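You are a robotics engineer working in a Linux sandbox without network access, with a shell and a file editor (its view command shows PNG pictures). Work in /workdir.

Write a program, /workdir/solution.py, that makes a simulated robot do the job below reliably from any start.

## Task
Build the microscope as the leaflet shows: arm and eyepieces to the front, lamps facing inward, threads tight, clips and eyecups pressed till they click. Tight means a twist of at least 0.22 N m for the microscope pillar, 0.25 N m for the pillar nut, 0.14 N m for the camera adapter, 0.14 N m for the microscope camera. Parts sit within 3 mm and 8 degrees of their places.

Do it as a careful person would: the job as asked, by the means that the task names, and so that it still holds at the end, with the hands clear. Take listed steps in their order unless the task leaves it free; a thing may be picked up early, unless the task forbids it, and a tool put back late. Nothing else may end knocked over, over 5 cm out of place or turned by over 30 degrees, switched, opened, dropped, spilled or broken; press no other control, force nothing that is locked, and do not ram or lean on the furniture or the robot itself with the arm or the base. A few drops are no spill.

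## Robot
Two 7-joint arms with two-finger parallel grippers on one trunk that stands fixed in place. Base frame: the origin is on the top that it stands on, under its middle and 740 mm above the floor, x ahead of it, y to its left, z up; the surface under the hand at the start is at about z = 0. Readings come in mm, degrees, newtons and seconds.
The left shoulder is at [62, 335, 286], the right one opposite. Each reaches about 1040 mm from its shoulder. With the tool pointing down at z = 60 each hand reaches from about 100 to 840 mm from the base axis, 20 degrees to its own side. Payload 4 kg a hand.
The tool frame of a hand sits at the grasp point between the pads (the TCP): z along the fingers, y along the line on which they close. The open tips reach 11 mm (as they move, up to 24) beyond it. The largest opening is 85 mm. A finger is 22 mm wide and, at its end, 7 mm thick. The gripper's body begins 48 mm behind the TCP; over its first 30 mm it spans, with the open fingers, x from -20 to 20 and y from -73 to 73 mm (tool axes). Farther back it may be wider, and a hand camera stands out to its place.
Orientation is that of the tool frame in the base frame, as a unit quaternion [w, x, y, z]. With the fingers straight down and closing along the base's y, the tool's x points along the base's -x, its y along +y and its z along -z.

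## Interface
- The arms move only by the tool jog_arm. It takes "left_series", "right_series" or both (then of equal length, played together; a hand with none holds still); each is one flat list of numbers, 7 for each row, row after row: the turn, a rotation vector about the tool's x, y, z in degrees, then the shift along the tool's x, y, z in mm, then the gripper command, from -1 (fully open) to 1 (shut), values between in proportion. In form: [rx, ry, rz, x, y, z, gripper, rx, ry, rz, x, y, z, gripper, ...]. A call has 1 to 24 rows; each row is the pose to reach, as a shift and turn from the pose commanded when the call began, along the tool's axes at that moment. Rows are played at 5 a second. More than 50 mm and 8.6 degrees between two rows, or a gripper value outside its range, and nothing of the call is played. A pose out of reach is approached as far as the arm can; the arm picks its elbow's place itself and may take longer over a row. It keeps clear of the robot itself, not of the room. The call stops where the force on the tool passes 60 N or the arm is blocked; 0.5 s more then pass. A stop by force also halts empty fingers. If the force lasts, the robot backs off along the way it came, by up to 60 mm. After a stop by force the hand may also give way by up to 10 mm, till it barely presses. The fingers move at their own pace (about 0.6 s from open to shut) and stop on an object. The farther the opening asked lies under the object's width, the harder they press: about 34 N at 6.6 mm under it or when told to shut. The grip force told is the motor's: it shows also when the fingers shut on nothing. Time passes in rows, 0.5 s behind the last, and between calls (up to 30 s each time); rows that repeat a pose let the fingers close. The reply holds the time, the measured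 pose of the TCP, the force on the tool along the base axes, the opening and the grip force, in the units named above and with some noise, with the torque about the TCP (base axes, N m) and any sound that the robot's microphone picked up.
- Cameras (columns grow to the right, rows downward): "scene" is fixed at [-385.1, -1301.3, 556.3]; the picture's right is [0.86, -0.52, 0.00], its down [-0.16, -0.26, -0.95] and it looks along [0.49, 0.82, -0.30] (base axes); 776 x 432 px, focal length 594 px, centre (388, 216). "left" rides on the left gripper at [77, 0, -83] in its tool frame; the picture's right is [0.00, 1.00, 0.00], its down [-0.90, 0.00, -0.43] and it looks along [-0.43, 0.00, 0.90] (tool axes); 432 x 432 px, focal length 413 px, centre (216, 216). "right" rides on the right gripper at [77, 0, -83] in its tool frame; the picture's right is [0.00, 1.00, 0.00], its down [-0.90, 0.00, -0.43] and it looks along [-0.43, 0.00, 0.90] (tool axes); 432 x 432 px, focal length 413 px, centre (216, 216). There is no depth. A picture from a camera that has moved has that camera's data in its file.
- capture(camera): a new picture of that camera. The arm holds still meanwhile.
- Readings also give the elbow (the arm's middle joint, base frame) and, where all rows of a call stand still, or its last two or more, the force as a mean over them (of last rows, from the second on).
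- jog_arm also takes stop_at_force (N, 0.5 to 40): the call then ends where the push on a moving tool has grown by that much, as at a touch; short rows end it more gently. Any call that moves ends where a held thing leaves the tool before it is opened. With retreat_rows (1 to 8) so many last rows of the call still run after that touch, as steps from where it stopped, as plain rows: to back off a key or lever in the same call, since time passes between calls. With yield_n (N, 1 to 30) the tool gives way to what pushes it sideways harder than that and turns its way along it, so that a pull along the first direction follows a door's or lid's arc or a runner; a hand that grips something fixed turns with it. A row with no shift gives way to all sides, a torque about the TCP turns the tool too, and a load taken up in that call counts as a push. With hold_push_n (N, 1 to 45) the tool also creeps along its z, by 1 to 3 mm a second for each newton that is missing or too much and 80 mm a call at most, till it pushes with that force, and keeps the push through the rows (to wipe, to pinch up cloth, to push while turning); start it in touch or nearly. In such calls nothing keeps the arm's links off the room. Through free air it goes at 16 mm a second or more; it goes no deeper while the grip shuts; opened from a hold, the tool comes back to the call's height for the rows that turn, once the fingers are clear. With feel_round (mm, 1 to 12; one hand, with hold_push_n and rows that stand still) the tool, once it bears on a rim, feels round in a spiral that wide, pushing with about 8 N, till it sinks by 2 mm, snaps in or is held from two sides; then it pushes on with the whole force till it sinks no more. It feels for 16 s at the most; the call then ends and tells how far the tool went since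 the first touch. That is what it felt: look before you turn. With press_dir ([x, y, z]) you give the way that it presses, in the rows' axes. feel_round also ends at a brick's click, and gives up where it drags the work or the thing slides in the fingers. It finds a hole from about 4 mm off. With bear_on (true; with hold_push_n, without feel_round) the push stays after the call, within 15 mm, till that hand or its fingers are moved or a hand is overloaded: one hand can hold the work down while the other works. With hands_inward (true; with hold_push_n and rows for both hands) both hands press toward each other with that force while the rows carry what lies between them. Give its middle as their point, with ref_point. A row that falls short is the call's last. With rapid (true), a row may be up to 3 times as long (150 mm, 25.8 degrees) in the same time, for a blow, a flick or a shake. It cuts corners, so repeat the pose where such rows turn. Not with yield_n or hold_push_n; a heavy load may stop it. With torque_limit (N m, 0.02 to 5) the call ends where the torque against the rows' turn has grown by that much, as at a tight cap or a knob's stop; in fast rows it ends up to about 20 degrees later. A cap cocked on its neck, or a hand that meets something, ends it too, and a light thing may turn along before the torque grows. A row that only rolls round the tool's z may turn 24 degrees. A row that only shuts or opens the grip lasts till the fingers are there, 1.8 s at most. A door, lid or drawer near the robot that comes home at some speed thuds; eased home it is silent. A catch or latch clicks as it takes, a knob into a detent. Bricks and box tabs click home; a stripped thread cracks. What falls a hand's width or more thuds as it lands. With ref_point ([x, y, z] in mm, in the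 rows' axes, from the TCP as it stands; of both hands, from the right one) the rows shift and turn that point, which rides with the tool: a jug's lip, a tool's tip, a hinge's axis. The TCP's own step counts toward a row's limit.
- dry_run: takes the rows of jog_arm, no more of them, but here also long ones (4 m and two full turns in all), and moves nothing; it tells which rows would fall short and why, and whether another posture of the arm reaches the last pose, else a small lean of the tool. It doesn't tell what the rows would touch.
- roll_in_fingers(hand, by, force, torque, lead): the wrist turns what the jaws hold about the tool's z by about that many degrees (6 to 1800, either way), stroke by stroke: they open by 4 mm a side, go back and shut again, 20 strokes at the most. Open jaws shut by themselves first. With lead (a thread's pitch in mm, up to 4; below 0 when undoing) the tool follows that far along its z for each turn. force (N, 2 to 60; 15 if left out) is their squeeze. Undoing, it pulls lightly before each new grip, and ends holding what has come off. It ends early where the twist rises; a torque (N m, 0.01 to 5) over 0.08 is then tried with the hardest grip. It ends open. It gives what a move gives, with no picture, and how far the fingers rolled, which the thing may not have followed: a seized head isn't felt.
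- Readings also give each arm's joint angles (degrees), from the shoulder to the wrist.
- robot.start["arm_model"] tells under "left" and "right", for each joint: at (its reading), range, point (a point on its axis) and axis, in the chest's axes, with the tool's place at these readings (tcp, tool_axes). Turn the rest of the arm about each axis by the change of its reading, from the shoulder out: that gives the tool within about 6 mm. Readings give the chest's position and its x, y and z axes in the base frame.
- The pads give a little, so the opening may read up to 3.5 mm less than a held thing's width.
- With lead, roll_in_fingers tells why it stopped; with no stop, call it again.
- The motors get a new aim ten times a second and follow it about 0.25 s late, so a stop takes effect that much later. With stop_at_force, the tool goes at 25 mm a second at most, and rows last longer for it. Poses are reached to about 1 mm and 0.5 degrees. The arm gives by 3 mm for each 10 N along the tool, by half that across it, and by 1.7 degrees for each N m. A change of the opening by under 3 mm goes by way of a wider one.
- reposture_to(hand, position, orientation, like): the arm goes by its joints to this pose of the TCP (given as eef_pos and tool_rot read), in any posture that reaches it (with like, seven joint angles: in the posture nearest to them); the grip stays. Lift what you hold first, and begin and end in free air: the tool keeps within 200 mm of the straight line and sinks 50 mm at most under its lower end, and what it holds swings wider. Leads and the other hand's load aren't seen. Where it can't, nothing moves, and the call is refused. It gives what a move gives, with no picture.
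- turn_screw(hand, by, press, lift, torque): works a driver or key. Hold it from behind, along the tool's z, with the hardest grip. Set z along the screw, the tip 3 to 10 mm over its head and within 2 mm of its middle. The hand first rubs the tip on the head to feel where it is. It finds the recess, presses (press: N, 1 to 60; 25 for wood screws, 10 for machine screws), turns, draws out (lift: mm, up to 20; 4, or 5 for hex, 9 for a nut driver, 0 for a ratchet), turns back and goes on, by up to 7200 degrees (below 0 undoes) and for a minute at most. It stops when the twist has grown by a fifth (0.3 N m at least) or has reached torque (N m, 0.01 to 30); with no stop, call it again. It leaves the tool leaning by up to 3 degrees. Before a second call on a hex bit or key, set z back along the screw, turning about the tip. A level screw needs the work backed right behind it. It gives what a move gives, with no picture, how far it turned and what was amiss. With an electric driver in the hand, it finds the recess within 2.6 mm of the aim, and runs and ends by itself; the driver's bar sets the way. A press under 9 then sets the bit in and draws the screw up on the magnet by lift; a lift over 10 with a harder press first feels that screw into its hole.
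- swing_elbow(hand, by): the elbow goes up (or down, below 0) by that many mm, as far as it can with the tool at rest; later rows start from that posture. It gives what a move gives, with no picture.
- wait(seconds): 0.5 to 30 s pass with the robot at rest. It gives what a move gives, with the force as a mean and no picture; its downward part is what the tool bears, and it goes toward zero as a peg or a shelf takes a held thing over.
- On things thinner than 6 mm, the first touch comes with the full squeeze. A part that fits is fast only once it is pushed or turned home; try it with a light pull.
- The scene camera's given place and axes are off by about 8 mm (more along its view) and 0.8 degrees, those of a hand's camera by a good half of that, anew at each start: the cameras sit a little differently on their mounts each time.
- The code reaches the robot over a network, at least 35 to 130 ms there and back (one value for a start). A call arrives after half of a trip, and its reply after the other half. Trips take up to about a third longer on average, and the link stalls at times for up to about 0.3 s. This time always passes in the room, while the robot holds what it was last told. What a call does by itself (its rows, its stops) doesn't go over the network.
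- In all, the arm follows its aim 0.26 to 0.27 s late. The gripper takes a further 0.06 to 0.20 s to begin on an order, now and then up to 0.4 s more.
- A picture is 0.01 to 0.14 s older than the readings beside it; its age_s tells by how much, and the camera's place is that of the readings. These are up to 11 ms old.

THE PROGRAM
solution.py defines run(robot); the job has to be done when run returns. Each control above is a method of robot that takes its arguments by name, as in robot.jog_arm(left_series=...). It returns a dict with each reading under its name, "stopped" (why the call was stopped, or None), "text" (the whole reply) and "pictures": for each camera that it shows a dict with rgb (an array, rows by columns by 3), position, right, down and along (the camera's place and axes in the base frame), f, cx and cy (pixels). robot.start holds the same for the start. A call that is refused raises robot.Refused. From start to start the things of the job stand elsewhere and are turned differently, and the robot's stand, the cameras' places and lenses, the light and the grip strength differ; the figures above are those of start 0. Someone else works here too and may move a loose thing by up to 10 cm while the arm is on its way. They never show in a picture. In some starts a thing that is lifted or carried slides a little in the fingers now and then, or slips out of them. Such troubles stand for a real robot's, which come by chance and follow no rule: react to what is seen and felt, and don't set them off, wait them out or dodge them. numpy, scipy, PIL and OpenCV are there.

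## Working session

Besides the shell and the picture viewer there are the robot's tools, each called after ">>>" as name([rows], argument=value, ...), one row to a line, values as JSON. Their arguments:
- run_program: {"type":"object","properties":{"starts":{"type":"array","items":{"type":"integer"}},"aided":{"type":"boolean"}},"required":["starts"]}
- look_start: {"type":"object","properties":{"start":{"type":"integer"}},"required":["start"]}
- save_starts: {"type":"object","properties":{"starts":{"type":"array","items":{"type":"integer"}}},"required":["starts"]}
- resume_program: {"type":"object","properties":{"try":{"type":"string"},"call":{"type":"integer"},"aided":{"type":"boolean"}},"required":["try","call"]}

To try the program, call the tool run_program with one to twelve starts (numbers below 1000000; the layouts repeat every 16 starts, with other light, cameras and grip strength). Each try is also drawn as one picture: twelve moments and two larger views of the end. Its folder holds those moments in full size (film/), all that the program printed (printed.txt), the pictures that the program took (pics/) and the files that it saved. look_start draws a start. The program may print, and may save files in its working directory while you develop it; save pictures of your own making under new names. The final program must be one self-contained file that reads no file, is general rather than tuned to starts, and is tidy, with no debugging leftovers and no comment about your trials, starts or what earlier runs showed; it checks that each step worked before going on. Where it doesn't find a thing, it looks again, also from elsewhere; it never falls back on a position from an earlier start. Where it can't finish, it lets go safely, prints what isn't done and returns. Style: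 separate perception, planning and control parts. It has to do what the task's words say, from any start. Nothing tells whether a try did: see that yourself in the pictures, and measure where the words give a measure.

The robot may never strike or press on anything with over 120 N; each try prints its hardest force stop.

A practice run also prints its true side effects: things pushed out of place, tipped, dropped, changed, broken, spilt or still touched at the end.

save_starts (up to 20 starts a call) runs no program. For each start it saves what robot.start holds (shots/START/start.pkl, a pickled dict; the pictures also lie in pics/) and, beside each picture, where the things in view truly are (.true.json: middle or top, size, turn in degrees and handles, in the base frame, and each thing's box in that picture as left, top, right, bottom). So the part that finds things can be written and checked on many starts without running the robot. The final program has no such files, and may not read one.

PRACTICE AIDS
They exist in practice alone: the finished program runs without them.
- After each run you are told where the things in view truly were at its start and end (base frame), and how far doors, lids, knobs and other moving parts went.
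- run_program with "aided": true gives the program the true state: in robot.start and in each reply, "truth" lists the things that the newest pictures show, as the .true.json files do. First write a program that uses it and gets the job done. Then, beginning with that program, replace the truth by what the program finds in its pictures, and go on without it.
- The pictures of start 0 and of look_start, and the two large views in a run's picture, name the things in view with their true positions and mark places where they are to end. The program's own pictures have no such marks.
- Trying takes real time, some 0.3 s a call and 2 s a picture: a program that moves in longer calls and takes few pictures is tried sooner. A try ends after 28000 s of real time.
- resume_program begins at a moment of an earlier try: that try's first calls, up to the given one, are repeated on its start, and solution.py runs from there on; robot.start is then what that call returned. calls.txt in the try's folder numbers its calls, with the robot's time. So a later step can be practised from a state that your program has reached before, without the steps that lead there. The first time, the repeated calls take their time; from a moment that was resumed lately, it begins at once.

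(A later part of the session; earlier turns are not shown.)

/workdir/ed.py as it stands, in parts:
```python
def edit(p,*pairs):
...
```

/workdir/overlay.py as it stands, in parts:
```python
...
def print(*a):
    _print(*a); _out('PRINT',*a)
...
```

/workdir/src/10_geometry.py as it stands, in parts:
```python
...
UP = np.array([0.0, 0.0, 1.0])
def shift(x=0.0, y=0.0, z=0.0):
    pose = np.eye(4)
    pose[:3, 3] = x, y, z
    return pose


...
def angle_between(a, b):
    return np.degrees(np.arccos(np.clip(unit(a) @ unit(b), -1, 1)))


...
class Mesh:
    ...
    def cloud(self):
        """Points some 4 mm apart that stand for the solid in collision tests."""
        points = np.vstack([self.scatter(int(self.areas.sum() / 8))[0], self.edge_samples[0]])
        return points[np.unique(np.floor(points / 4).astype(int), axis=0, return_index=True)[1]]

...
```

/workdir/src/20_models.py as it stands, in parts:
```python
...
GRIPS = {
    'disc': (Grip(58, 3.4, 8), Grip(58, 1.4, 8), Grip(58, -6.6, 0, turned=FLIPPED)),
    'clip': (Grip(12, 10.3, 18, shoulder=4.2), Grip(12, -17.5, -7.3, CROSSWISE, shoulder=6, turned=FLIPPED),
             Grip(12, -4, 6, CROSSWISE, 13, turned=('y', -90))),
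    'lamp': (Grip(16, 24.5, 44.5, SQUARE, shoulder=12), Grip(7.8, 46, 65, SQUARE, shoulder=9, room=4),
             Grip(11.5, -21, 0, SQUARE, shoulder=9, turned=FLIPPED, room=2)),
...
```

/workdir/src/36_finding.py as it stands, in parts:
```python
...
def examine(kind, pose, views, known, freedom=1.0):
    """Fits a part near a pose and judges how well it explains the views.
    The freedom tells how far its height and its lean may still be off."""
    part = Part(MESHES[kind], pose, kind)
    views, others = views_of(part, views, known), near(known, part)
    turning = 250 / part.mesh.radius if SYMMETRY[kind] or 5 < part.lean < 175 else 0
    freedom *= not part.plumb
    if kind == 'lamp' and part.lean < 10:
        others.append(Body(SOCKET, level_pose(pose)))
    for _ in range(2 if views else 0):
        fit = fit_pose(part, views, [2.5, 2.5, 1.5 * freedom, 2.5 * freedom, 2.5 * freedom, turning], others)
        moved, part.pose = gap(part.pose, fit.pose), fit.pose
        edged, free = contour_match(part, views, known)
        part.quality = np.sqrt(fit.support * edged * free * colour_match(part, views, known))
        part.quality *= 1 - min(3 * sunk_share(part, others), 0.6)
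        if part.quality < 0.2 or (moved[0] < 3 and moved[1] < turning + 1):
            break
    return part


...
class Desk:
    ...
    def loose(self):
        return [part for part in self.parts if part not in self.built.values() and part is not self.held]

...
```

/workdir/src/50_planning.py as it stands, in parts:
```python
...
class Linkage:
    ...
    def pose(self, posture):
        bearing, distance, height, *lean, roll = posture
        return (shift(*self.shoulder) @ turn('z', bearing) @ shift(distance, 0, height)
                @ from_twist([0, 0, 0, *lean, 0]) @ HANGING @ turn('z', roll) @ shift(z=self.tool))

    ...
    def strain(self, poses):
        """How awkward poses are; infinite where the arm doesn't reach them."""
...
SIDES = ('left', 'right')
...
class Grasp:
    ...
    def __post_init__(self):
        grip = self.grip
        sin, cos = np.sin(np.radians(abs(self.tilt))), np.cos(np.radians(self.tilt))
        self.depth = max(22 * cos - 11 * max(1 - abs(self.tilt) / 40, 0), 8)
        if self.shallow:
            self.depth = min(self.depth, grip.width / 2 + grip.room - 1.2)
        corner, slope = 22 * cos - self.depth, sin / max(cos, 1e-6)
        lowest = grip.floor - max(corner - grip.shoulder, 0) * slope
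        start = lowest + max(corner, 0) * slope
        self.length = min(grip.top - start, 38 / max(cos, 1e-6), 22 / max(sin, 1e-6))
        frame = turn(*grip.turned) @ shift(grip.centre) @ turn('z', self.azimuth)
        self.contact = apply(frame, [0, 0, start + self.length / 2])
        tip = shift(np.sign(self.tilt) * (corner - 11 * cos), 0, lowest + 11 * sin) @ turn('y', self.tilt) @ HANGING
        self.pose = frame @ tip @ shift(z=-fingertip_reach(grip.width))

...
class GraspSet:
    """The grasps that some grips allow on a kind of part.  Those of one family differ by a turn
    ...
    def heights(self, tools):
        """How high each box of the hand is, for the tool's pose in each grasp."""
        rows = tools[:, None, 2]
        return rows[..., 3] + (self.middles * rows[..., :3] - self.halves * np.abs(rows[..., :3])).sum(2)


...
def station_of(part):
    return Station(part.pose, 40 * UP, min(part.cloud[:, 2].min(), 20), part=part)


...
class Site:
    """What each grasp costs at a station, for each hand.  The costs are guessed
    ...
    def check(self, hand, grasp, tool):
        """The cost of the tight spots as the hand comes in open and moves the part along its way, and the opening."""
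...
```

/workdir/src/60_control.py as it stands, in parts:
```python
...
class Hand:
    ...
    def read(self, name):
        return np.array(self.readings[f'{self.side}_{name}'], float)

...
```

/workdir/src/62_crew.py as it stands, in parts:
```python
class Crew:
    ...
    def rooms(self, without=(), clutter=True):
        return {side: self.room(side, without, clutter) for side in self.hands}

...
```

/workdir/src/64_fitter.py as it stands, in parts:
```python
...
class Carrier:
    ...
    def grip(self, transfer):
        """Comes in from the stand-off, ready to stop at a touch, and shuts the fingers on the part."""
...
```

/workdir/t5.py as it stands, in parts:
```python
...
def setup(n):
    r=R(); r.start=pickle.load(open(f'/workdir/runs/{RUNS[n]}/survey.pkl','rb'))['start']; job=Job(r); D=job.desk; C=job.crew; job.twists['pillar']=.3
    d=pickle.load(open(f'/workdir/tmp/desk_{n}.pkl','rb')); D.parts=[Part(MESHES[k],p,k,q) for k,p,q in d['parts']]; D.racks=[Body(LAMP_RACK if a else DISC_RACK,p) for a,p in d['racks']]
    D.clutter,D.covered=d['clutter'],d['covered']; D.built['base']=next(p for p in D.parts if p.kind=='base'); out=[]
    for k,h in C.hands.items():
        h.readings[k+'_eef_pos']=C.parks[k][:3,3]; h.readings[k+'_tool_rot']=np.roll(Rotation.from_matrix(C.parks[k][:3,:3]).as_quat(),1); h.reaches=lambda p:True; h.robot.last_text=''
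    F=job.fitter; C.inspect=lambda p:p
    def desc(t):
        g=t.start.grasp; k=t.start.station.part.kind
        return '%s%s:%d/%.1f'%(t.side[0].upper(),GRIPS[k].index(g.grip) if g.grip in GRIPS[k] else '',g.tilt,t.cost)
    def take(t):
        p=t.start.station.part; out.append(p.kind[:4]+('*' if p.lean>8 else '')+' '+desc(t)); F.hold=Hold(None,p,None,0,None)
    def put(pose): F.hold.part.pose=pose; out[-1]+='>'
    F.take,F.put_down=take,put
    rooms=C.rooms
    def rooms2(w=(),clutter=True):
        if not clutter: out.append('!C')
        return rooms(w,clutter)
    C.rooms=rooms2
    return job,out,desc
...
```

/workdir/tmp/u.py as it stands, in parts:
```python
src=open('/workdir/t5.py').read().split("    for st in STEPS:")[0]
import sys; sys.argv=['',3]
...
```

```bash
cd /workdir && cat src/30_vision.py src/34_calibration.py; cat ed.py
```

```text
# ======================================================================
# Perception
# ======================================================================

@dataclass(eq=False)
class Body:
    """A mesh at a pose."""
    mesh: Mesh
    pose: np.ndarray

    @property
    def middle(self):
        return apply(self.pose, self.mesh.middle)

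    @property
    def cloud(self):
        return apply(self.pose, self.mesh.cloud)


class View:
    """A picture, the pose of its camera (x right, y down, z along) and the robot's own parts in sight."""

    def __init__(self, picture, camera, mount_error=np.eye(4), own_parts=()):
        axes = np.c_[picture['right'], picture['down'], picture['along']]
        self.told = make_pose(Rotation.from_matrix(axes).as_matrix(), picture['position'])
        self.pose = self.told @ mount_error
        self.camera, self.rgb = camera, picture['rgb']
        self.focal = picture['f']
        self.centre = np.array([picture['cx'], picture['cy']]) - 0.5
        self.size = np.array(self.rgb.shape[1::-1])
        self.own_parts = list(own_parts)
        self.rendered = (None,)

    @property
    def eye(self):
        return self.pose[:3, 3]

    def project(self, points):
        """The pixels of some points, and their depths."""
        local = (points - self.eye) @ self.pose[:3, :3]
        depth = local[..., 2]
        return self.centre + self.focal * local[..., :2] / np.maximum(depth, 1)[..., None], depth

    def rays(self, pixels):
        flat = (np.asarray(pixels) - self.centre) / self.focal
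        return flat @ self.pose[:3, :2].T + self.pose[:3, 2]

    def on_plane(self, pixels, z=0.0):
        rays = self.rays(pixels)
        return self.eye + rays * (z - self.eye[2]) / np.minimum(rays[..., 2:], -0.05)

    def inside(self, pixels, margin=2):
        return ((pixels > margin) & (pixels < self.size - 1 - margin)).all(-1)

    def hidden(self, points, bodies, slack=1.0):
        """Which points lie behind one of the bodies."""
        pixels, depths = self.project(points)
        result = np.zeros(len(points), bool)
        if not len(points):
            return result
        for body in bodies:
            eye = apply(inverse(body.pose), self.eye)
            mesh = body.mesh
            facing = ((eye - mesh.centres) * mesh.normals).sum(1) > 0
            corners, corner_depths = self.project(apply(body.pose, mesh.quads[facing]))
            low, high = corners.min(1), corners.max(1)
            near = np.flatnonzero((corner_depths.min(1) > 5) & (low < pixels.max(0)).all(1)
                                  & (high > pixels.min(0)).all(1))
            u, v = pixels[:, :1], pixels[:, 1:]
            point, face = np.nonzero((u > low[near, 0]) & (u < high[near, 0]) & (v > low[near, 1]) & (v < high[near, 1]))
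            face = near[face]
            side = np.roll(corners[face], -1, 1) - corners[face]
            offset = pixels[point, None] - corners[face]
            within = (side[..., 0] * offset[..., 1] - side[..., 1] * offset[..., 0] <= 1e-9).all(1)
            local = apply(inverse(body.pose), points[point])
            normals = mesh.normals[facing][face]
            behind = ((mesh.centres[facing][face] - local) * normals).sum(1)
            slant = (unit(eye - local) * normals).sum(1)
            result[point[within & (behind > slack * slant + 0.02)]] = True
        return result

    @cached_property
    def smooth(self):
        return blur(self.rgb, 0.6)

    def background(self, bodies):
        """For each pixel, how much it looks like the desk or like the body that should show there,
        and the height of that surface."""
        key = b''.join(body.pose.tobytes() for body in bodies)
        if self.rendered[0] != key:
            image = np.zeros((*self.rgb.shape[:2], 2), np.float32)
            image[..., 0] = WOOD
            faces = [face for body in [*bodies, *self.own_parts] for face in self.faces_of(body)]
            for _, corners, material, height in sorted(faces, key=lambda face: -face[0]):
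                cv2.fillConvexPoly(image, corners, (material, height))
            expected = np.take_along_axis(self.likeness, image[..., :1].astype(int), 2)[..., 0]
            self.rendered = key, np.maximum(expected, self.likeness[..., WOOD]), cv2.dilate(image[..., 1], np.ones((5, 5)))
        return self.rendered[1:]

    def faces_of(self, body):
        """The depth, the corners, the material and the height of each face that is turned to the camera."""
        mesh = body.mesh
        facing = ((apply(inverse(body.pose), self.eye) - mesh.centres) * mesh.normals).sum(1) > 0
        quads = apply(body.pose, mesh.quads[facing])
        corners, depths = self.project(quads)
        shown = (depths.min(1) > 5) & (corners.max(1) > 0).all(1) & (corners.min(1) < self.size).all(1)
        heights = quads[shown, :, 2].max(1) + (1000 if body in self.own_parts else 0)
        return zip(depths[shown].mean(1), np.rint(corners[shown]).astype(np.int32),
                   mesh.materials[facing][shown].tolist(), heights.tolist())

    def hues(self):
        """The brightness, warmth and greenness of each pixel, measured against the desk's wood."""
        red, green, blue = np.log(self.smooth + 8).transpose(2, 0, 1)
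        level, warmth, greenness = (red + green + blue) / 3, red - blue, green - (red + blue) / 2
        wooden = (warmth > 0.33) & (warmth < 0.9) & (np.abs(greenness - 0.04) < 0.08)
        weight = wooden + np.float32(1e-4)
        usual = [np.median(plane[wooden]) if wooden.sum() > 500 else default
                 for plane, default in ((warmth, 0.6), (greenness, 0.04))]
        return level - blur(level * weight, 50) / blur(weight, 50), warmth - usual[0], greenness - usual[1]

    @cached_property
    def likeness(self):
        """How much each pixel looks like each material, from 0 to 1."""
        level, warmth, greenness = self.hues()
        glow = warmth + 0.15 * np.minimum(level, 0)
        neutral = band(glow, -9, -0.27, 0.1) * band(warmth, -1.1, 9, 0.12) * band(greenness, -0.16, 0.08, 0.05)
        planes = {DARK: neutral * band(level, -9, 0.05, 0.2), WHITE: neutral * band(level, -0.15, 9, 0.2),
                  CHROME: neutral * band(level, -0.7, 9, 0.3), GREY: neutral * band(level, -9, 0.35, 0.2),
                  BLUE: band(warmth, -9, -1.3, 0.2), RED: band(greenness, -9, -0.35, 0.1) * band(warmth, 0.3, 9, 0.2),
                  BRASS: band(warmth, -0.15, 9, 0.15) * band(greenness, 0.08, 9, 0.04),
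                  WOOD: band(glow, -0.22, 0.6, 0.1) * band(greenness, -0.11, 0.08, 0.04)}
        return np.dstack([planes[material] for material in sorted(planes)]).astype(np.float16)


def blur(image, sigma):
    return cv2.GaussianBlur(image.astype(np.float32), (0, 0), sigma)


def band(values, low, high, softness):
    """1 well between the bounds, 0 well outside."""
    return np.clip(0.5 + np.minimum(values - low, high - values) / (2 * softness), 0, 1)


def sample(image, pixels):
    pixels = pixels.astype(np.float32)
    return cv2.remap(image, pixels[..., 0], pixels[..., 1], cv2.INTER_LINEAR, borderMode=cv2.BORDER_REPLICATE)


class Outline:
    """The edges that a body shows in a view, and the edges of the picture across each of them."""

    STEP = 0.5

    def __init__(self, body, view, others=(), reach=6.0, most=500):
        mesh = body.mesh
        points, directions, lengths, faces, crease = mesh.edge_samples
        eye = apply(inverse(body.pose), view.eye)
        facing = (((eye - mesh.centres) * mesh.normals).sum(1) > 0)[faces]
        rim = facing[:, 0] != facing[:, 1]
        index = np.flatnonzero(rim | (crease & facing.all(1)))
        pixels, depths = view.project(apply(body.pose, points[index]))
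        self.total = lengths[index].sum()
        index = index[view.inside(pixels, 4) & (depths > 20)]
        index = index[np.unique(np.linspace(0, len(index) - 1, min(len(index), 2 * most)).astype(int))]
        index = index[~view.hidden(apply(body.pose, points[index]), [body])]
        self.unblocked = ~view.hidden(apply(body.pose, points[index]), list(others) + view.own_parts, 0.3)
        self.index = index = index[self.unblocked]
        self.view = view
        self.points = apply(body.pose, points[index])
        self.pixels, self.depths = view.project(self.points)
        tangent = view.project(apply(body.pose, points[index] + 0.1 * directions[index]))[0] - self.pixels
        size = np.linalg.norm(tangent, axis=1) * 10 * lengths[index]
        self.tangents = tangent = unit(tangent)
        inner = np.where(facing[index, 0], faces[index, 0], faces[index, 1])
        outer = faces[index].sum(1) - inner
        inward = mesh.centres[inner] - points[index]
        inward = inward - directions[index] * (inward * directions[index]).sum(1, keepdims=True)
        inward = view.project(apply(body.pose, points[index] + 0.1 * unit(inward)))[0] - self.pixels
        normals = tangent[:, ::-1] * [1, -1]
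        self.normals = normals * np.where((normals * inward).sum(1) > 0, -1, 1)[:, None]
        self.rim = rim[index]
        self.inner, self.outer = mesh.materials[inner], np.where(self.rim, WOOD, mesh.materials[outer])
        plain = ~self.rim & (self.inner == self.outer)
        mirror = (self.inner == CHROME) & (mesh.normals[inner] @ body.pose[2, :3] < 0.3)
        self.weights = np.minimum(size, 5) * np.where(plain | mirror, 0.35, 1.0)
        self.offsets = np.arange(-np.ceil(reach), np.ceil(reach) + 0.01, self.STEP)
        if len(index):
            self.find_edges(view.smooth)

    def find_edges(self, image):
        """Notes the strength and the exact place of each edge on the lines across the outline."""
        span = np.r_[self.offsets[0] - 2 * self.STEP, self.offsets[0] - self.STEP, self.offsets,
                     self.offsets[-1] + self.STEP, self.offsets[-1] + 2 * self.STEP]
        line = self.pixels[:, None] + span[:, None] * self.normals[:, None]
        colours = sum(sample(image, line + k * self.tangents[:, None]) for k in (-1.2, 0, 1.2)) / 3
        slope = (colours[:, 2:] - colours[:, :-2]) / (2 * self.STEP)
        steep = np.linalg.norm(slope, axis=2)
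        left, middle, right = steep[:, :-2], steep[:, 1:-1], steep[:, 2:]
        peak = (middle >= left) & (middle > right)
        self.places = self.offsets + self.STEP * peak * (left - right) / np.minimum(2 * (left + right - 2 * middle), -1e-6)
        expected = unit(TINTS[self.outer] - TINTS[self.inner])
        expected[(self.inner == CHROME) | (self.outer == CHROME)] = 0
        agreement = (slope[:, 1:-1] * expected[:, None]).sum(2) / (middle + 1e-6)
        self.strengths = peak * middle ** 2 / (middle ** 2 + 100) * np.where(agreement < -0.2, 0.2, 1.0)
        self.strengths *= (0.6 + 0.4 * middle / (middle.max(1, keepdims=True) + 1e-6))

    def jacobian(self, pivot):
        """How far each point moves across its edge for a twist about the pivot."""
        axes = self.view.pose[:3, :3]
        flat = (self.pixels - self.view.centre) / self.view.focal
        pull = np.c_[self.normals, -(self.normals * flat).sum(1)] @ axes.T * (self.view.focal / self.depths)[:, None]
        return np.c_[pull @ pivot[:3, :3], np.radians(np.cross(self.points - pivot[:3, 3], pull)) @ pivot[:3, :3]]

    def nearest(self, expected, width):
        """The edge that best fits each expected offset, and how well."""
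        fitness = self.strengths * np.exp(-0.5 * ((self.places - expected[:, None]) / width) ** 2)
        best = fitness.argmax(1)
        rows = np.arange(len(best))
        return self.places[rows, best], fitness[rows, best]

    def landscape(self, width):
        """How well an edge fits at each offset."""
        result = self.strengths.copy()
        for k in range(1, min(int(2.5 * width / self.STEP) + 1, result.shape[1])):
            fade = np.exp(-0.5 * (k * self.STEP / width) ** 2)
            result[:, k:] = np.maximum(result[:, k:], self.strengths[:, :-k] * fade)
            result[:, :-k] = np.maximum(result[:, :-k], self.strengths[:, k:] * fade)
        return result


@dataclass
class Fit:
    pose: np.ndarray
    support: float      # the share of the outline that lies on edges of the pictures
    length: float       # the length of that outline in pixels


def fit_pose(body, views, spread, others=(), pivot=None, search=True):
    """Moves a body till its outline lies on the edges in the views.  The spread
    tells how far it may be off along and about the axes of the pivot."""
    pivot = shift(*apply(body.pose, body.mesh.middle * [1, 1, 0])) if pivot is None else pivot
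    spread = np.maximum(np.array(spread, float), 1e-3)
    twist = np.zeros(6)
    pose, support, length = body.pose, 0.0, 0.0
    for stage in range(0 if search else 1, 3):
        reach = 4.0
        if stage == 0:
            arm = np.linalg.norm(apply(pose, body.mesh.middle) - pivot[:3, 3]) + body.mesh.radius
            scale = max(view.focal / np.linalg.norm(view.eye - apply(pose, body.mesh.middle)) for view in views)
            reach = np.clip(2.2 * scale * np.hypot(spread[:3].max(), np.radians(spread[3:].max()) * arm), 4, 45)
        outlines = [Outline(Body(body.mesh, pose), view, others, reach) for view in views]
        outlines = [outline for outline in outlines if len(outline.index)]
        if sum(len(outline.index) for outline in outlines) < 12:
            return Fit(body.pose, 0.0, 0.0)
        jacobian = np.vstack([outline.jacobian(pivot) for outline in outlines])
        weights = np.concatenate([outline.weights for outline in outlines])
        step = search_twist(outlines, jacobian, weights, spread, reach) if stage == 0 else np.zeros(6)
        cuts = np.cumsum([len(outline.index) for outline in outlines])[:-1]
        for width in ((2.0, 1.5, 1.2), (1.5, 1.2, 1.0, 1.0), (1.0, 1.0, 1.0))[stage]:
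            found = [outline.nearest(expected, width) for outline, expected in zip(outlines, np.split(jacobian @ step, cuts))]
            places, fitness = np.concatenate(found, axis=1)
            weighted = jacobian * (weights * fitness / 12)[:, None]
            step = np.linalg.solve(weighted.T @ jacobian + np.diag(spread ** -2), weighted.T @ places - twist / spread ** 2)
        twist = twist + step
        pose = pivot @ from_twist(twist) @ inverse(pivot) @ body.pose
        length = weights.sum()
        support = (weights * fitness).sum() / length
    return Fit(pose, support, length)


def search_twist(outlines, jacobian, weights, spread, reach):
    """Tries many twists, first widely and then round the best ones."""
    random = np.random.default_rng(0)
    keep = np.unique(np.linspace(0, len(weights) - 1, 300).astype(int))
    best = np.zeros((1, 6))
    for share, width, count in ((1.1, max(reach / 10, 1.2), 2500), (0.25, max(reach / 20, 1.0), 60), (0.08, 1.0, 40)):
        landscape = np.vstack([outline.landscape(width) for outline in outlines])[keep]
        landscape = np.pad(landscape, ((0, 0), (1, 1)))
        tried = np.vstack([best, (best[:, None] + random.normal(size=(len(best), count, 6)) * spread * share).reshape(-1, 6)])
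        cells = np.rint(tried @ jacobian[keep].T / Outline.STEP).astype(int) + landscape.shape[1] // 2
        scores = landscape[np.arange(len(keep)), np.clip(cells, 0, landscape.shape[1] - 1)] @ weights[keep]
        scores = scores / weights[keep].sum() - 0.005 * ((tried / spread) ** 2).sum(1)
        best = tried[np.argsort(-scores)[:20]]
    return best[0]


class Imprint:
    """The edges of a gripped part as the hand's camera shows them, to tell later whether it has moved."""

    def __init__(self, body, view, tool, contact, others):
        fit = fit_pose(body, [view], [0.7, 0.4, 0.7, 0.4, 0.8, 0.4], others, self.pivot(body, tool, contact), search=False)
        self.mesh, self.contact, self.support = body.mesh, contact, fit.support
        self.load, self.down = inverse(tool) @ fit.pose, -tool[2, :3]
        self.outline = outline = Outline(Body(body.mesh, fit.pose), view, others, 5)
        self.points = apply(inverse(tool), outline.points)
        if len(self.points):
            self.places, self.fitness = outline.nearest(np.zeros(len(self.points)), 1.5)
            self.weights = outline.weights * self.fitness * np.linalg.norm(outline.jacobian(tool)[:, [0, 2]], axis=1)

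    @staticmethod
    def pivot(body, tool, contact):
        return make_pose(tool[:3, :3], apply(body.pose, contact))

    def share(self, view, tool, others):
        """The share of the edges that a later view shows in the same places."""
        if not len(self.points):
            return 1.0
        self.outline.find_edges(view.smooth)
        kept = np.minimum(self.outline.nearest(self.places, 0.8)[1] / np.maximum(self.fitness, 0.01), 1)
        weights = self.weights * ~view.hidden(apply(tool, self.points), others)
        return (weights @ kept + 5) / (weights.sum() + 5)

    def after_slide(self, view, tool, others):
        """The imprint of the part after it may have sunk between the pads and swung about the line between them."""
        body, options = Body(self.mesh, tool @ self.load), []
        downs = [self.down, *[-tool[2, :3]] * int(angle_between(self.down, -tool[2, :3]) > 20)]
        for down, (sink, swing) in itertools.product(downs, [(0, 0), *((6.5, swing) for swing in range(-45, 46, 15))]):
            pivot = self.pivot(body, tool, self.contact) @ turn('y', heading(down[[2, 0]]))
            start = Body(self.mesh, pivot @ turn('y', swing) @ shift(z=sink) @ inverse(pivot) @ body.pose)
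            fit = fit_pose(start, [view], [1.2, 0.3, 2.5, 0.3, 5, 0.5] if sink else [0.5] * 6, others, pivot)
            options.append((fit.support * min(fit.length / 100, 1) - abs(swing) / 600, fit.pose))
        return Imprint(Body(self.mesh, max(options, key=lambda option: option[0])[1]), view, tool, self.contact, others)



class DeskPicture:
    """The grain of the bare desk in a view, and spots on it that are easy to find again."""

    HALF = 11

    def __init__(self, view):
        self.view = view
        scale = view.focal / np.linalg.norm(view.on_plane(view.centre) - view.eye)
        grey = np.log(view.rgb.sum(2, dtype=np.float32) + 10)
        self.grain = blur(grey, scale) - blur(grey, 4 * scale)
        wood = (blur(view.likeness[..., WOOD], 2 * scale) > 0.6).astype(np.uint8)
        wood[[0, -1]], wood[:, [0, -1]] = 0, 0
        self.bare = (cv2.distanceTransform(wood, cv2.DIST_L2, 3) > 1.4 * self.HALF * scale).astype(np.uint8)
        spots = cv2.goodFeaturesToTrack(self.grain, 90, 0.002, 14 * scale, mask=self.bare, blockSize=int(7 * scale) | 1)
        self.spots = np.zeros((0, 2)) if spots is None else spots[:, 0].astype(float)

    def patches(self, places, half):
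        """Squares of the desk, seen from straight above with a pixel for each mm."""
        steps = np.arange(-half, half + 1)
        square = np.stack([*np.meshgrid(steps, steps), np.zeros((len(steps),) * 2)], -1).reshape(-1, 3)
        return sample(self.grain, self.view.project(places[:, None] + square)[0]).reshape(-1, len(steps), len(steps))

    def matches(self, other, reach):
        """Pixels of this view and of another one that show the same spots."""
        places = self.view.on_plane(self.spots)
        pixels = other.view.project(places)[0]
        seen = other.view.inside(pixels)
        seen[seen] = other.bare[tuple(pixels[seen].astype(int).T[::-1])]
        chosen, pairs = np.flatnonzero(seen)[:25], []
        if len(chosen) < 3:
            return None
        for i, patch, area in zip(chosen, self.patches(places[chosen], self.HALF),
                                  other.patches(places[chosen], self.HALF + reach)):
            offset = correlation_peak(cv2.matchTemplate(area, patch, cv2.TM_CCOEFF_NORMED))
            if offset is not None:
                pairs.append([self.spots[i], other.view.project(places[i] + [*offset, 0])[0]])
        return np.array(pairs) if len(pairs) >= 3 else None


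def correlation_peak(scores):
    """How far the peak lies from the middle, or None if there is no clear one."""
    _, best, _, (u, v) = cv2.minMaxLoc(scores)
    if best < 0.72 or not (0 < u < len(scores) - 1 and 0 < v < len(scores) - 1):
        return None
    near = scores[v - 1:v + 2, u - 1:u + 2].astype(float)
    cross = (near[0, 0] + near[2, 2] - near[0, 2] - near[2, 0]) / 4
    bend = np.array([[near[1] @ [1, -2, 1], cross], [cross, near[:, 1] @ [1, -2, 1]]])
    if np.linalg.eigvalsh(bend)[1] > -0.015:
        return None
    slope = np.array([near[1, 2] - near[1, 0], near[2, 1] - near[0, 1]]) / 2
    return np.array([u, v]) - len(scores) // 2 - np.linalg.solve(bend, slope)


def calibrate(views, errors, reaches=(14, 4)):
    """Finds how the cameras sit on their mounts, so that overlapping views agree on the desk's grain.
    Each view may also be a little off on its own.  Corrects the views and returns the mounts' errors."""
    cameras = sorted(errors)
    first = 6 * len(cameras)
    state = np.concatenate([*(to_twist(errors[camera]) for camera in cameras), np.zeros(2 * len(views))])
    prior = np.r_[np.tile([6, 6, 9, 0.6, 0.6, 0.6], len(cameras)), np.full(2 * len(views), 0.3)] ** -2.0
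    columns = [np.r_[6 * cameras.index(view.camera) + np.arange(6), first + 2 * i + np.arange(2)]
               for i, view in enumerate(views)]

    def locate(i, pixels, values):
        views[i].pose = shift(*values[6:]) @ views[i].told @ from_twist(values[:6])
        return views[i].on_plane(pixels)[:, :2].ravel()

    def linearise(i, pixels):
        moved = [locate(i, pixels, state[columns[i]] + step) for step in np.eye(8) * 0.01]
        places = locate(i, pixels, state[columns[i]])
        jacobian = np.zeros((len(places), len(state)))
        jacobian[:, columns[i]] = (np.array(moved) - places).T / 0.01
        return np.c_[jacobian, places]

    desks = [DeskPicture(view) for view in views]
    for reach in reaches:
        pairs = [(i, j, desks[i].matches(desks[j], reach)) for i, j in itertools.combinations(range(len(views)), 2)]
        rows = [linearise(i, found[:, 0]) - linearise(j, found[:, 1]) for i, j, found in pairs if found is not None]
        if not rows:
            break
        jacobian, misses = np.vstack(rows)[:, :-1], np.vstack(rows)[:, -1]
        step = np.zeros(len(state))
        for tolerance in np.geomspace(reach / 3, 0.25, 8):
            distances = np.linalg.norm((misses + jacobian @ step).reshape(-1, 2), axis=1).repeat(2)
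            weighted = jacobian.T / (tolerance ** 2 + distances ** 2)
            step = -np.linalg.solve(weighted @ jacobian + np.diag(prior), weighted @ misses + prior * state)
        state += step
        for i, view in enumerate(views):
            locate(i, view.centre[None], state[columns[i]])
    return {camera: from_twist(state[6 * i:6 * i + 6]) for i, camera in enumerate(cameras)}
def edit(p,*pairs):
    p='/workdir/src/'+p; s=open(p).read()
    for a,b in pairs:
        if isinstance(a,tuple):
            assert s.count(a[0])==1,(p,a[0],s.count(a[0])); i=s.index(a[0]); j=s.index(a[1],i+1) if a[1] else len(s); s=s[:i]+b+s[j:]
        else:
            assert s.count(a)==1,(p,a,s.count(a)); s=s.replace(a,b)
    open(p,'w').write(s)
```

```bash
cd /workdir && cat > tmp/dbg1.py <<'EOF'
exec(open('/workdir/t5.py').read())
n=int(sys.argv[1]); kind=sys.argv[2]
job,out,desc=setup(n); D=job.desk; C=job.crew
G=GraspSet(kind,GRIPS[kind])
print(len(G.grasps), Counter((GRIPS[kind].index(g.grip),g.tilt,g.shallow) for g in G.grasps))
for p in D.loose():
    if p.kind==kind and p.lean>8:
        print(p.pose.round(2),p.quality, 'minz',p.cloud[:,2].min())
        st=station_of(p); s=Site(job.planner,G,st,C.rooms([p]))
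        h=G.heights(s.tools)-st.floor
        print('finite guess',np.isfinite(s.costs).sum(1))
        for hand in (0,1):
            for i in np.argsort(s.costs[hand])[:25]:
                if np.isfinite(s.costs[hand,i]):
                    g=G.grasps[i]; print(hand,GRIPS[kind].index(g.grip),g.tilt,g.azimuth,g.shallow,'len %.1f'%g.length,'guess %.1f'%s.costs[hand,i],'h',h[i,:2].min().round(1),h[i,2:].min().round(1),'lean %.0f'%angle_between(s.tools[i][:3,2],-UP),s.check(hand,g,s.tools[i]))
EOF
OMP_NUM_THREADS=1 python3 tmp/dbg1.py 7 clip
```

```text
540 Counter({(0, 0, False): 24, (0, 15, False): 24, (0, -15, False): 24, (0, 25, False): 24, (0, -25, False): 24, (0, 35, False): 24, (0, -35, False): 24, (0, 45, False): 24, (0, -45, False): 24, (0, 55, False): 24, (0, -55, False): 24, (0, 70, False): 24, (0, -70, False): 24, (0, 90, True): 20, (0, -90, True): 20, (0, 35, True): 18, (0, -35, True): 18, (0, 90, False): 18, (0, -90, False): 18, (0, 45, True): 16, (0, -45, True): 16, (1, 0, False): 2, (1, 15, False): 2, (1, -15, False): 2, (1, 25, False): 2, (1, -25, False): 2, (1, 35, False): 2, (1, 35, True): 2, (1, -35, False): 2, (1, -35, True): 2, (1, 45, False): 2, (1, 45, True): 2, (1, -45, False): 2, (1, -45, True): 2, (1, 55, False): 2, (1, -55, False): 2, (1, 70, False): 2, (1, 70, True): 2, (1, -70, False): 2, (1, -70, True): 2, (1, 90, False): 2, (1, 90, True): 2, (1, -90, False): 2, (1, -90, True): 2, (2, 0, False): 2, (2, 15, False): 2, (2, -15, False): 2, (2, 25, False): 2, (2, -25, False): 2, (2, 35, False): 2, (2, -35, False): 2, (2, 45, False): 2, (2, -45, False): 2, (2, 55, False): 2, (2, -55, False): 2, (2, 70, False): 2, (2, 70, True): 2, (2, -70, False): 2, (2, -70, True): 2, (2, 90, False): 2, (2, 90, True): 2, (2, -90, False): 2, (2, -90, True): 2})
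[[   0.35   -0.      0.94  174.88]
 [   0.94   -0.05   -0.35 -210.99]
 [   0.05    1.     -0.01    5.26]
 [   0.      0.      0.      1.  ]] 0.6284306221337636 minz -0.8958632976957697
finite guess [0 0]
```

```bash
cd /workdir && cat >> tmp/dbg1.py <<'EOF'
        lean=np.degrees(np.arccos(-s.tools[:,2,2]))
        for i in np.argsort(-h[:,:2].min(1)+ (lean>80)*100)[:30]:
            g=G.grasps[i]; print(GRIPS[kind].index(g.grip),g.tilt,g.azimuth,g.shallow,'len %.1f'%g.length,'h',h[i,:2].min().round(1),h[i,2:].min().round(1),'lean %.0f'%lean[i],[job.planner.linkages[k].strain(s.tools[i]) for k in SIDES])
EOF
OMP_NUM_THREADS=1 python3 tmp/dbg1.py 7 clip | tail -36
```

```text
540 Counter({(0, 0, False): 24, (0, 15, False): 24, (0, -15, False): 24, (0, 25, False): 24, (0, -25, False): 24, (0, 35, False): 24, (0, -35, False): 24, (0, 45, False): 24, (0, -45, False): 24, (0, 55, False): 24, (0, -55, False): 24, (0, 70, False): 24, (0, -70, False): 24, (0, 90, True): 20, (0, -90, True): 20, (0, 35, True): 18, (0, -35, True): 18, (0, 90, False): 18, (0, -90, False): 18, (0, 45, True): 16, (0, -45, True): 16, (1, 0, False): 2, (1, 15, False): 2, (1, -15, False): 2, (1, 25, False): 2, (1, -25, False): 2, (1, 35, False): 2, (1, 35, True): 2, (1, -35, False): 2, (1, -35, True): 2, (1, 45, False): 2, (1, 45, True): 2, (1, -45, False): 2, (1, -45, True): 2, (1, 55, False): 2, (1, -55, False): 2, (1, 70, False): 2, (1, 70, True): 2, (1, -70, False): 2, (1, -70, True): 2, (1, 90, False): 2, (1, 90, True): 2, (1, -90, False): 2, (1, -90, True): 2, (2, 0, False): 2, (2, 15, False): 2, (2, -15, False): 2, (2, 25, False): 2, (2, -25, False): 2, (2, 35, False): 2, (2, -35, False): 2, (2, 45, False): 2, (2, -45, False): 2, (2, 55, False): 2, (2, -55, False): 2, (2, 70, False): 2, (2, 70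, True): 2, (2, -70, False): 2, (2, -70, True): 2, (2, 90, False): 2, (2, 90, True): 2, (2, -90, False): 2, (2, -90, True): 2})
[[   0.35   -0.      0.94  174.88]
 [   0.94   -0.05   -0.35 -210.99]
 [   0.05    1.     -0.01    5.26]
 [   0.      0.      0.      1.  ]] 0.6284306221337636 minz -0.8958632976957697
finite guess [0 0]
0 -35 270 True len 4.8 h 0.5 -15.0 lean 56 [array(inf), array(0.)]
0 35 90 True len 4.8 h 0.5 4.6 lean 56 [array(inf), array(inf)]
0 -45 270 True len 3.5 h 0.4 5.6 lean 46 [array(inf), array(0.)]
0 45 90 True len 3.5 h 0.4 5.6 lean 46 [array(inf), array(inf)]
0 -90 270 True len 7.7 h 0.2 7.8 lean 3 [array(0.03), array(inf)]
0 90 90 True len 7.7 h 0.2 7.8 lean 3 [array(1.08), array(inf)]
0 -35 255 True len 4.8 h -1.5 -18.2 lean 57 [array(inf), array(0.)]
0 35 75 True len 4.8 h -1.5 1.4 lean 57 [array(inf), array(inf)]
0 45 75 True len 3.5 h -1.5 2.4 lean 47 [array(2.14), array(2.34)]
0 -45 255 True len 3.5 h -1.5 2.4 lean 47 [array(0.01), array(0.)]
0 90 75 True len 7.7 h -1.7 4.6 lean 12 [array(1.67), array(inf)]
0 -90 255 True len 7.7 h -1.7 4.6 lean 12 [array(0.), array(inf)]
0 -35 285 True len 4.8 h -2.7 -20.0 lean 58 [array(inf), array(0.)]
0 35 105 True len 4.8 h -2.7 -0.5 lean 58 [array(inf), array(inf)]
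0 -90 285 True len 7.7 h -2.9 2.6 lean 18 [array(0.06), array(inf)]
0 90 105 True len 7.7 h -2.9 2.6 lean 18 [array(0.92), array(inf)]
0 -70 270 False len 7.7 h -3.0 4.2 lean 21 [array(0.), array(inf)]
0 70 90 False len 7.7 h -3.0 4.2 lean 21 [array(1.5), array(inf)]
0 -90 270 False len 7.7 h -3.0 4.7 lean 3 [array(0.03), array(inf)]
0 90 90 False len 7.7 h -3.0 4.7 lean 3 [array(1.08), array(inf)]
0 35 60 True len 4.8 h -4.3 -4.4 lean 60 [array(inf), array(1.78)]
0 -35 240 True len 4.8 h -4.3 -22.3 lean 60 [array(0.39), array(0.)]
0 45 60 True len 3.5 h -4.3 -2.6 lean 52 [array(inf), array(1.65)]
0 -45 240 True len 3.5 h -4.3 -2.6 lean 52 [array(0.03), array(0.)]
0 90 60 True len 7.7 h -4.5 -0.6 lean 27 [array(inf), array(0.46)]
0 -90 240 True len 7.7 h -4.5 -0.6 lean 27 [array(0.29), array(0.27)]
0 70 75 False len 7.7 h -4.8 1.0 lean 24 [array(2.15), array(1.84)]
0 -70 255 False len 7.7 h -4.8 1.0 lean 24 [array(0.), array(0.07)]
0 90 75 False len 7.7 h -4.9 1.5 lean 12 [array(1.67), array(inf)]
0 -90 255 False len 7.7 h -4.9 1.5 lean 12 [array(0.), array(inf)]
```

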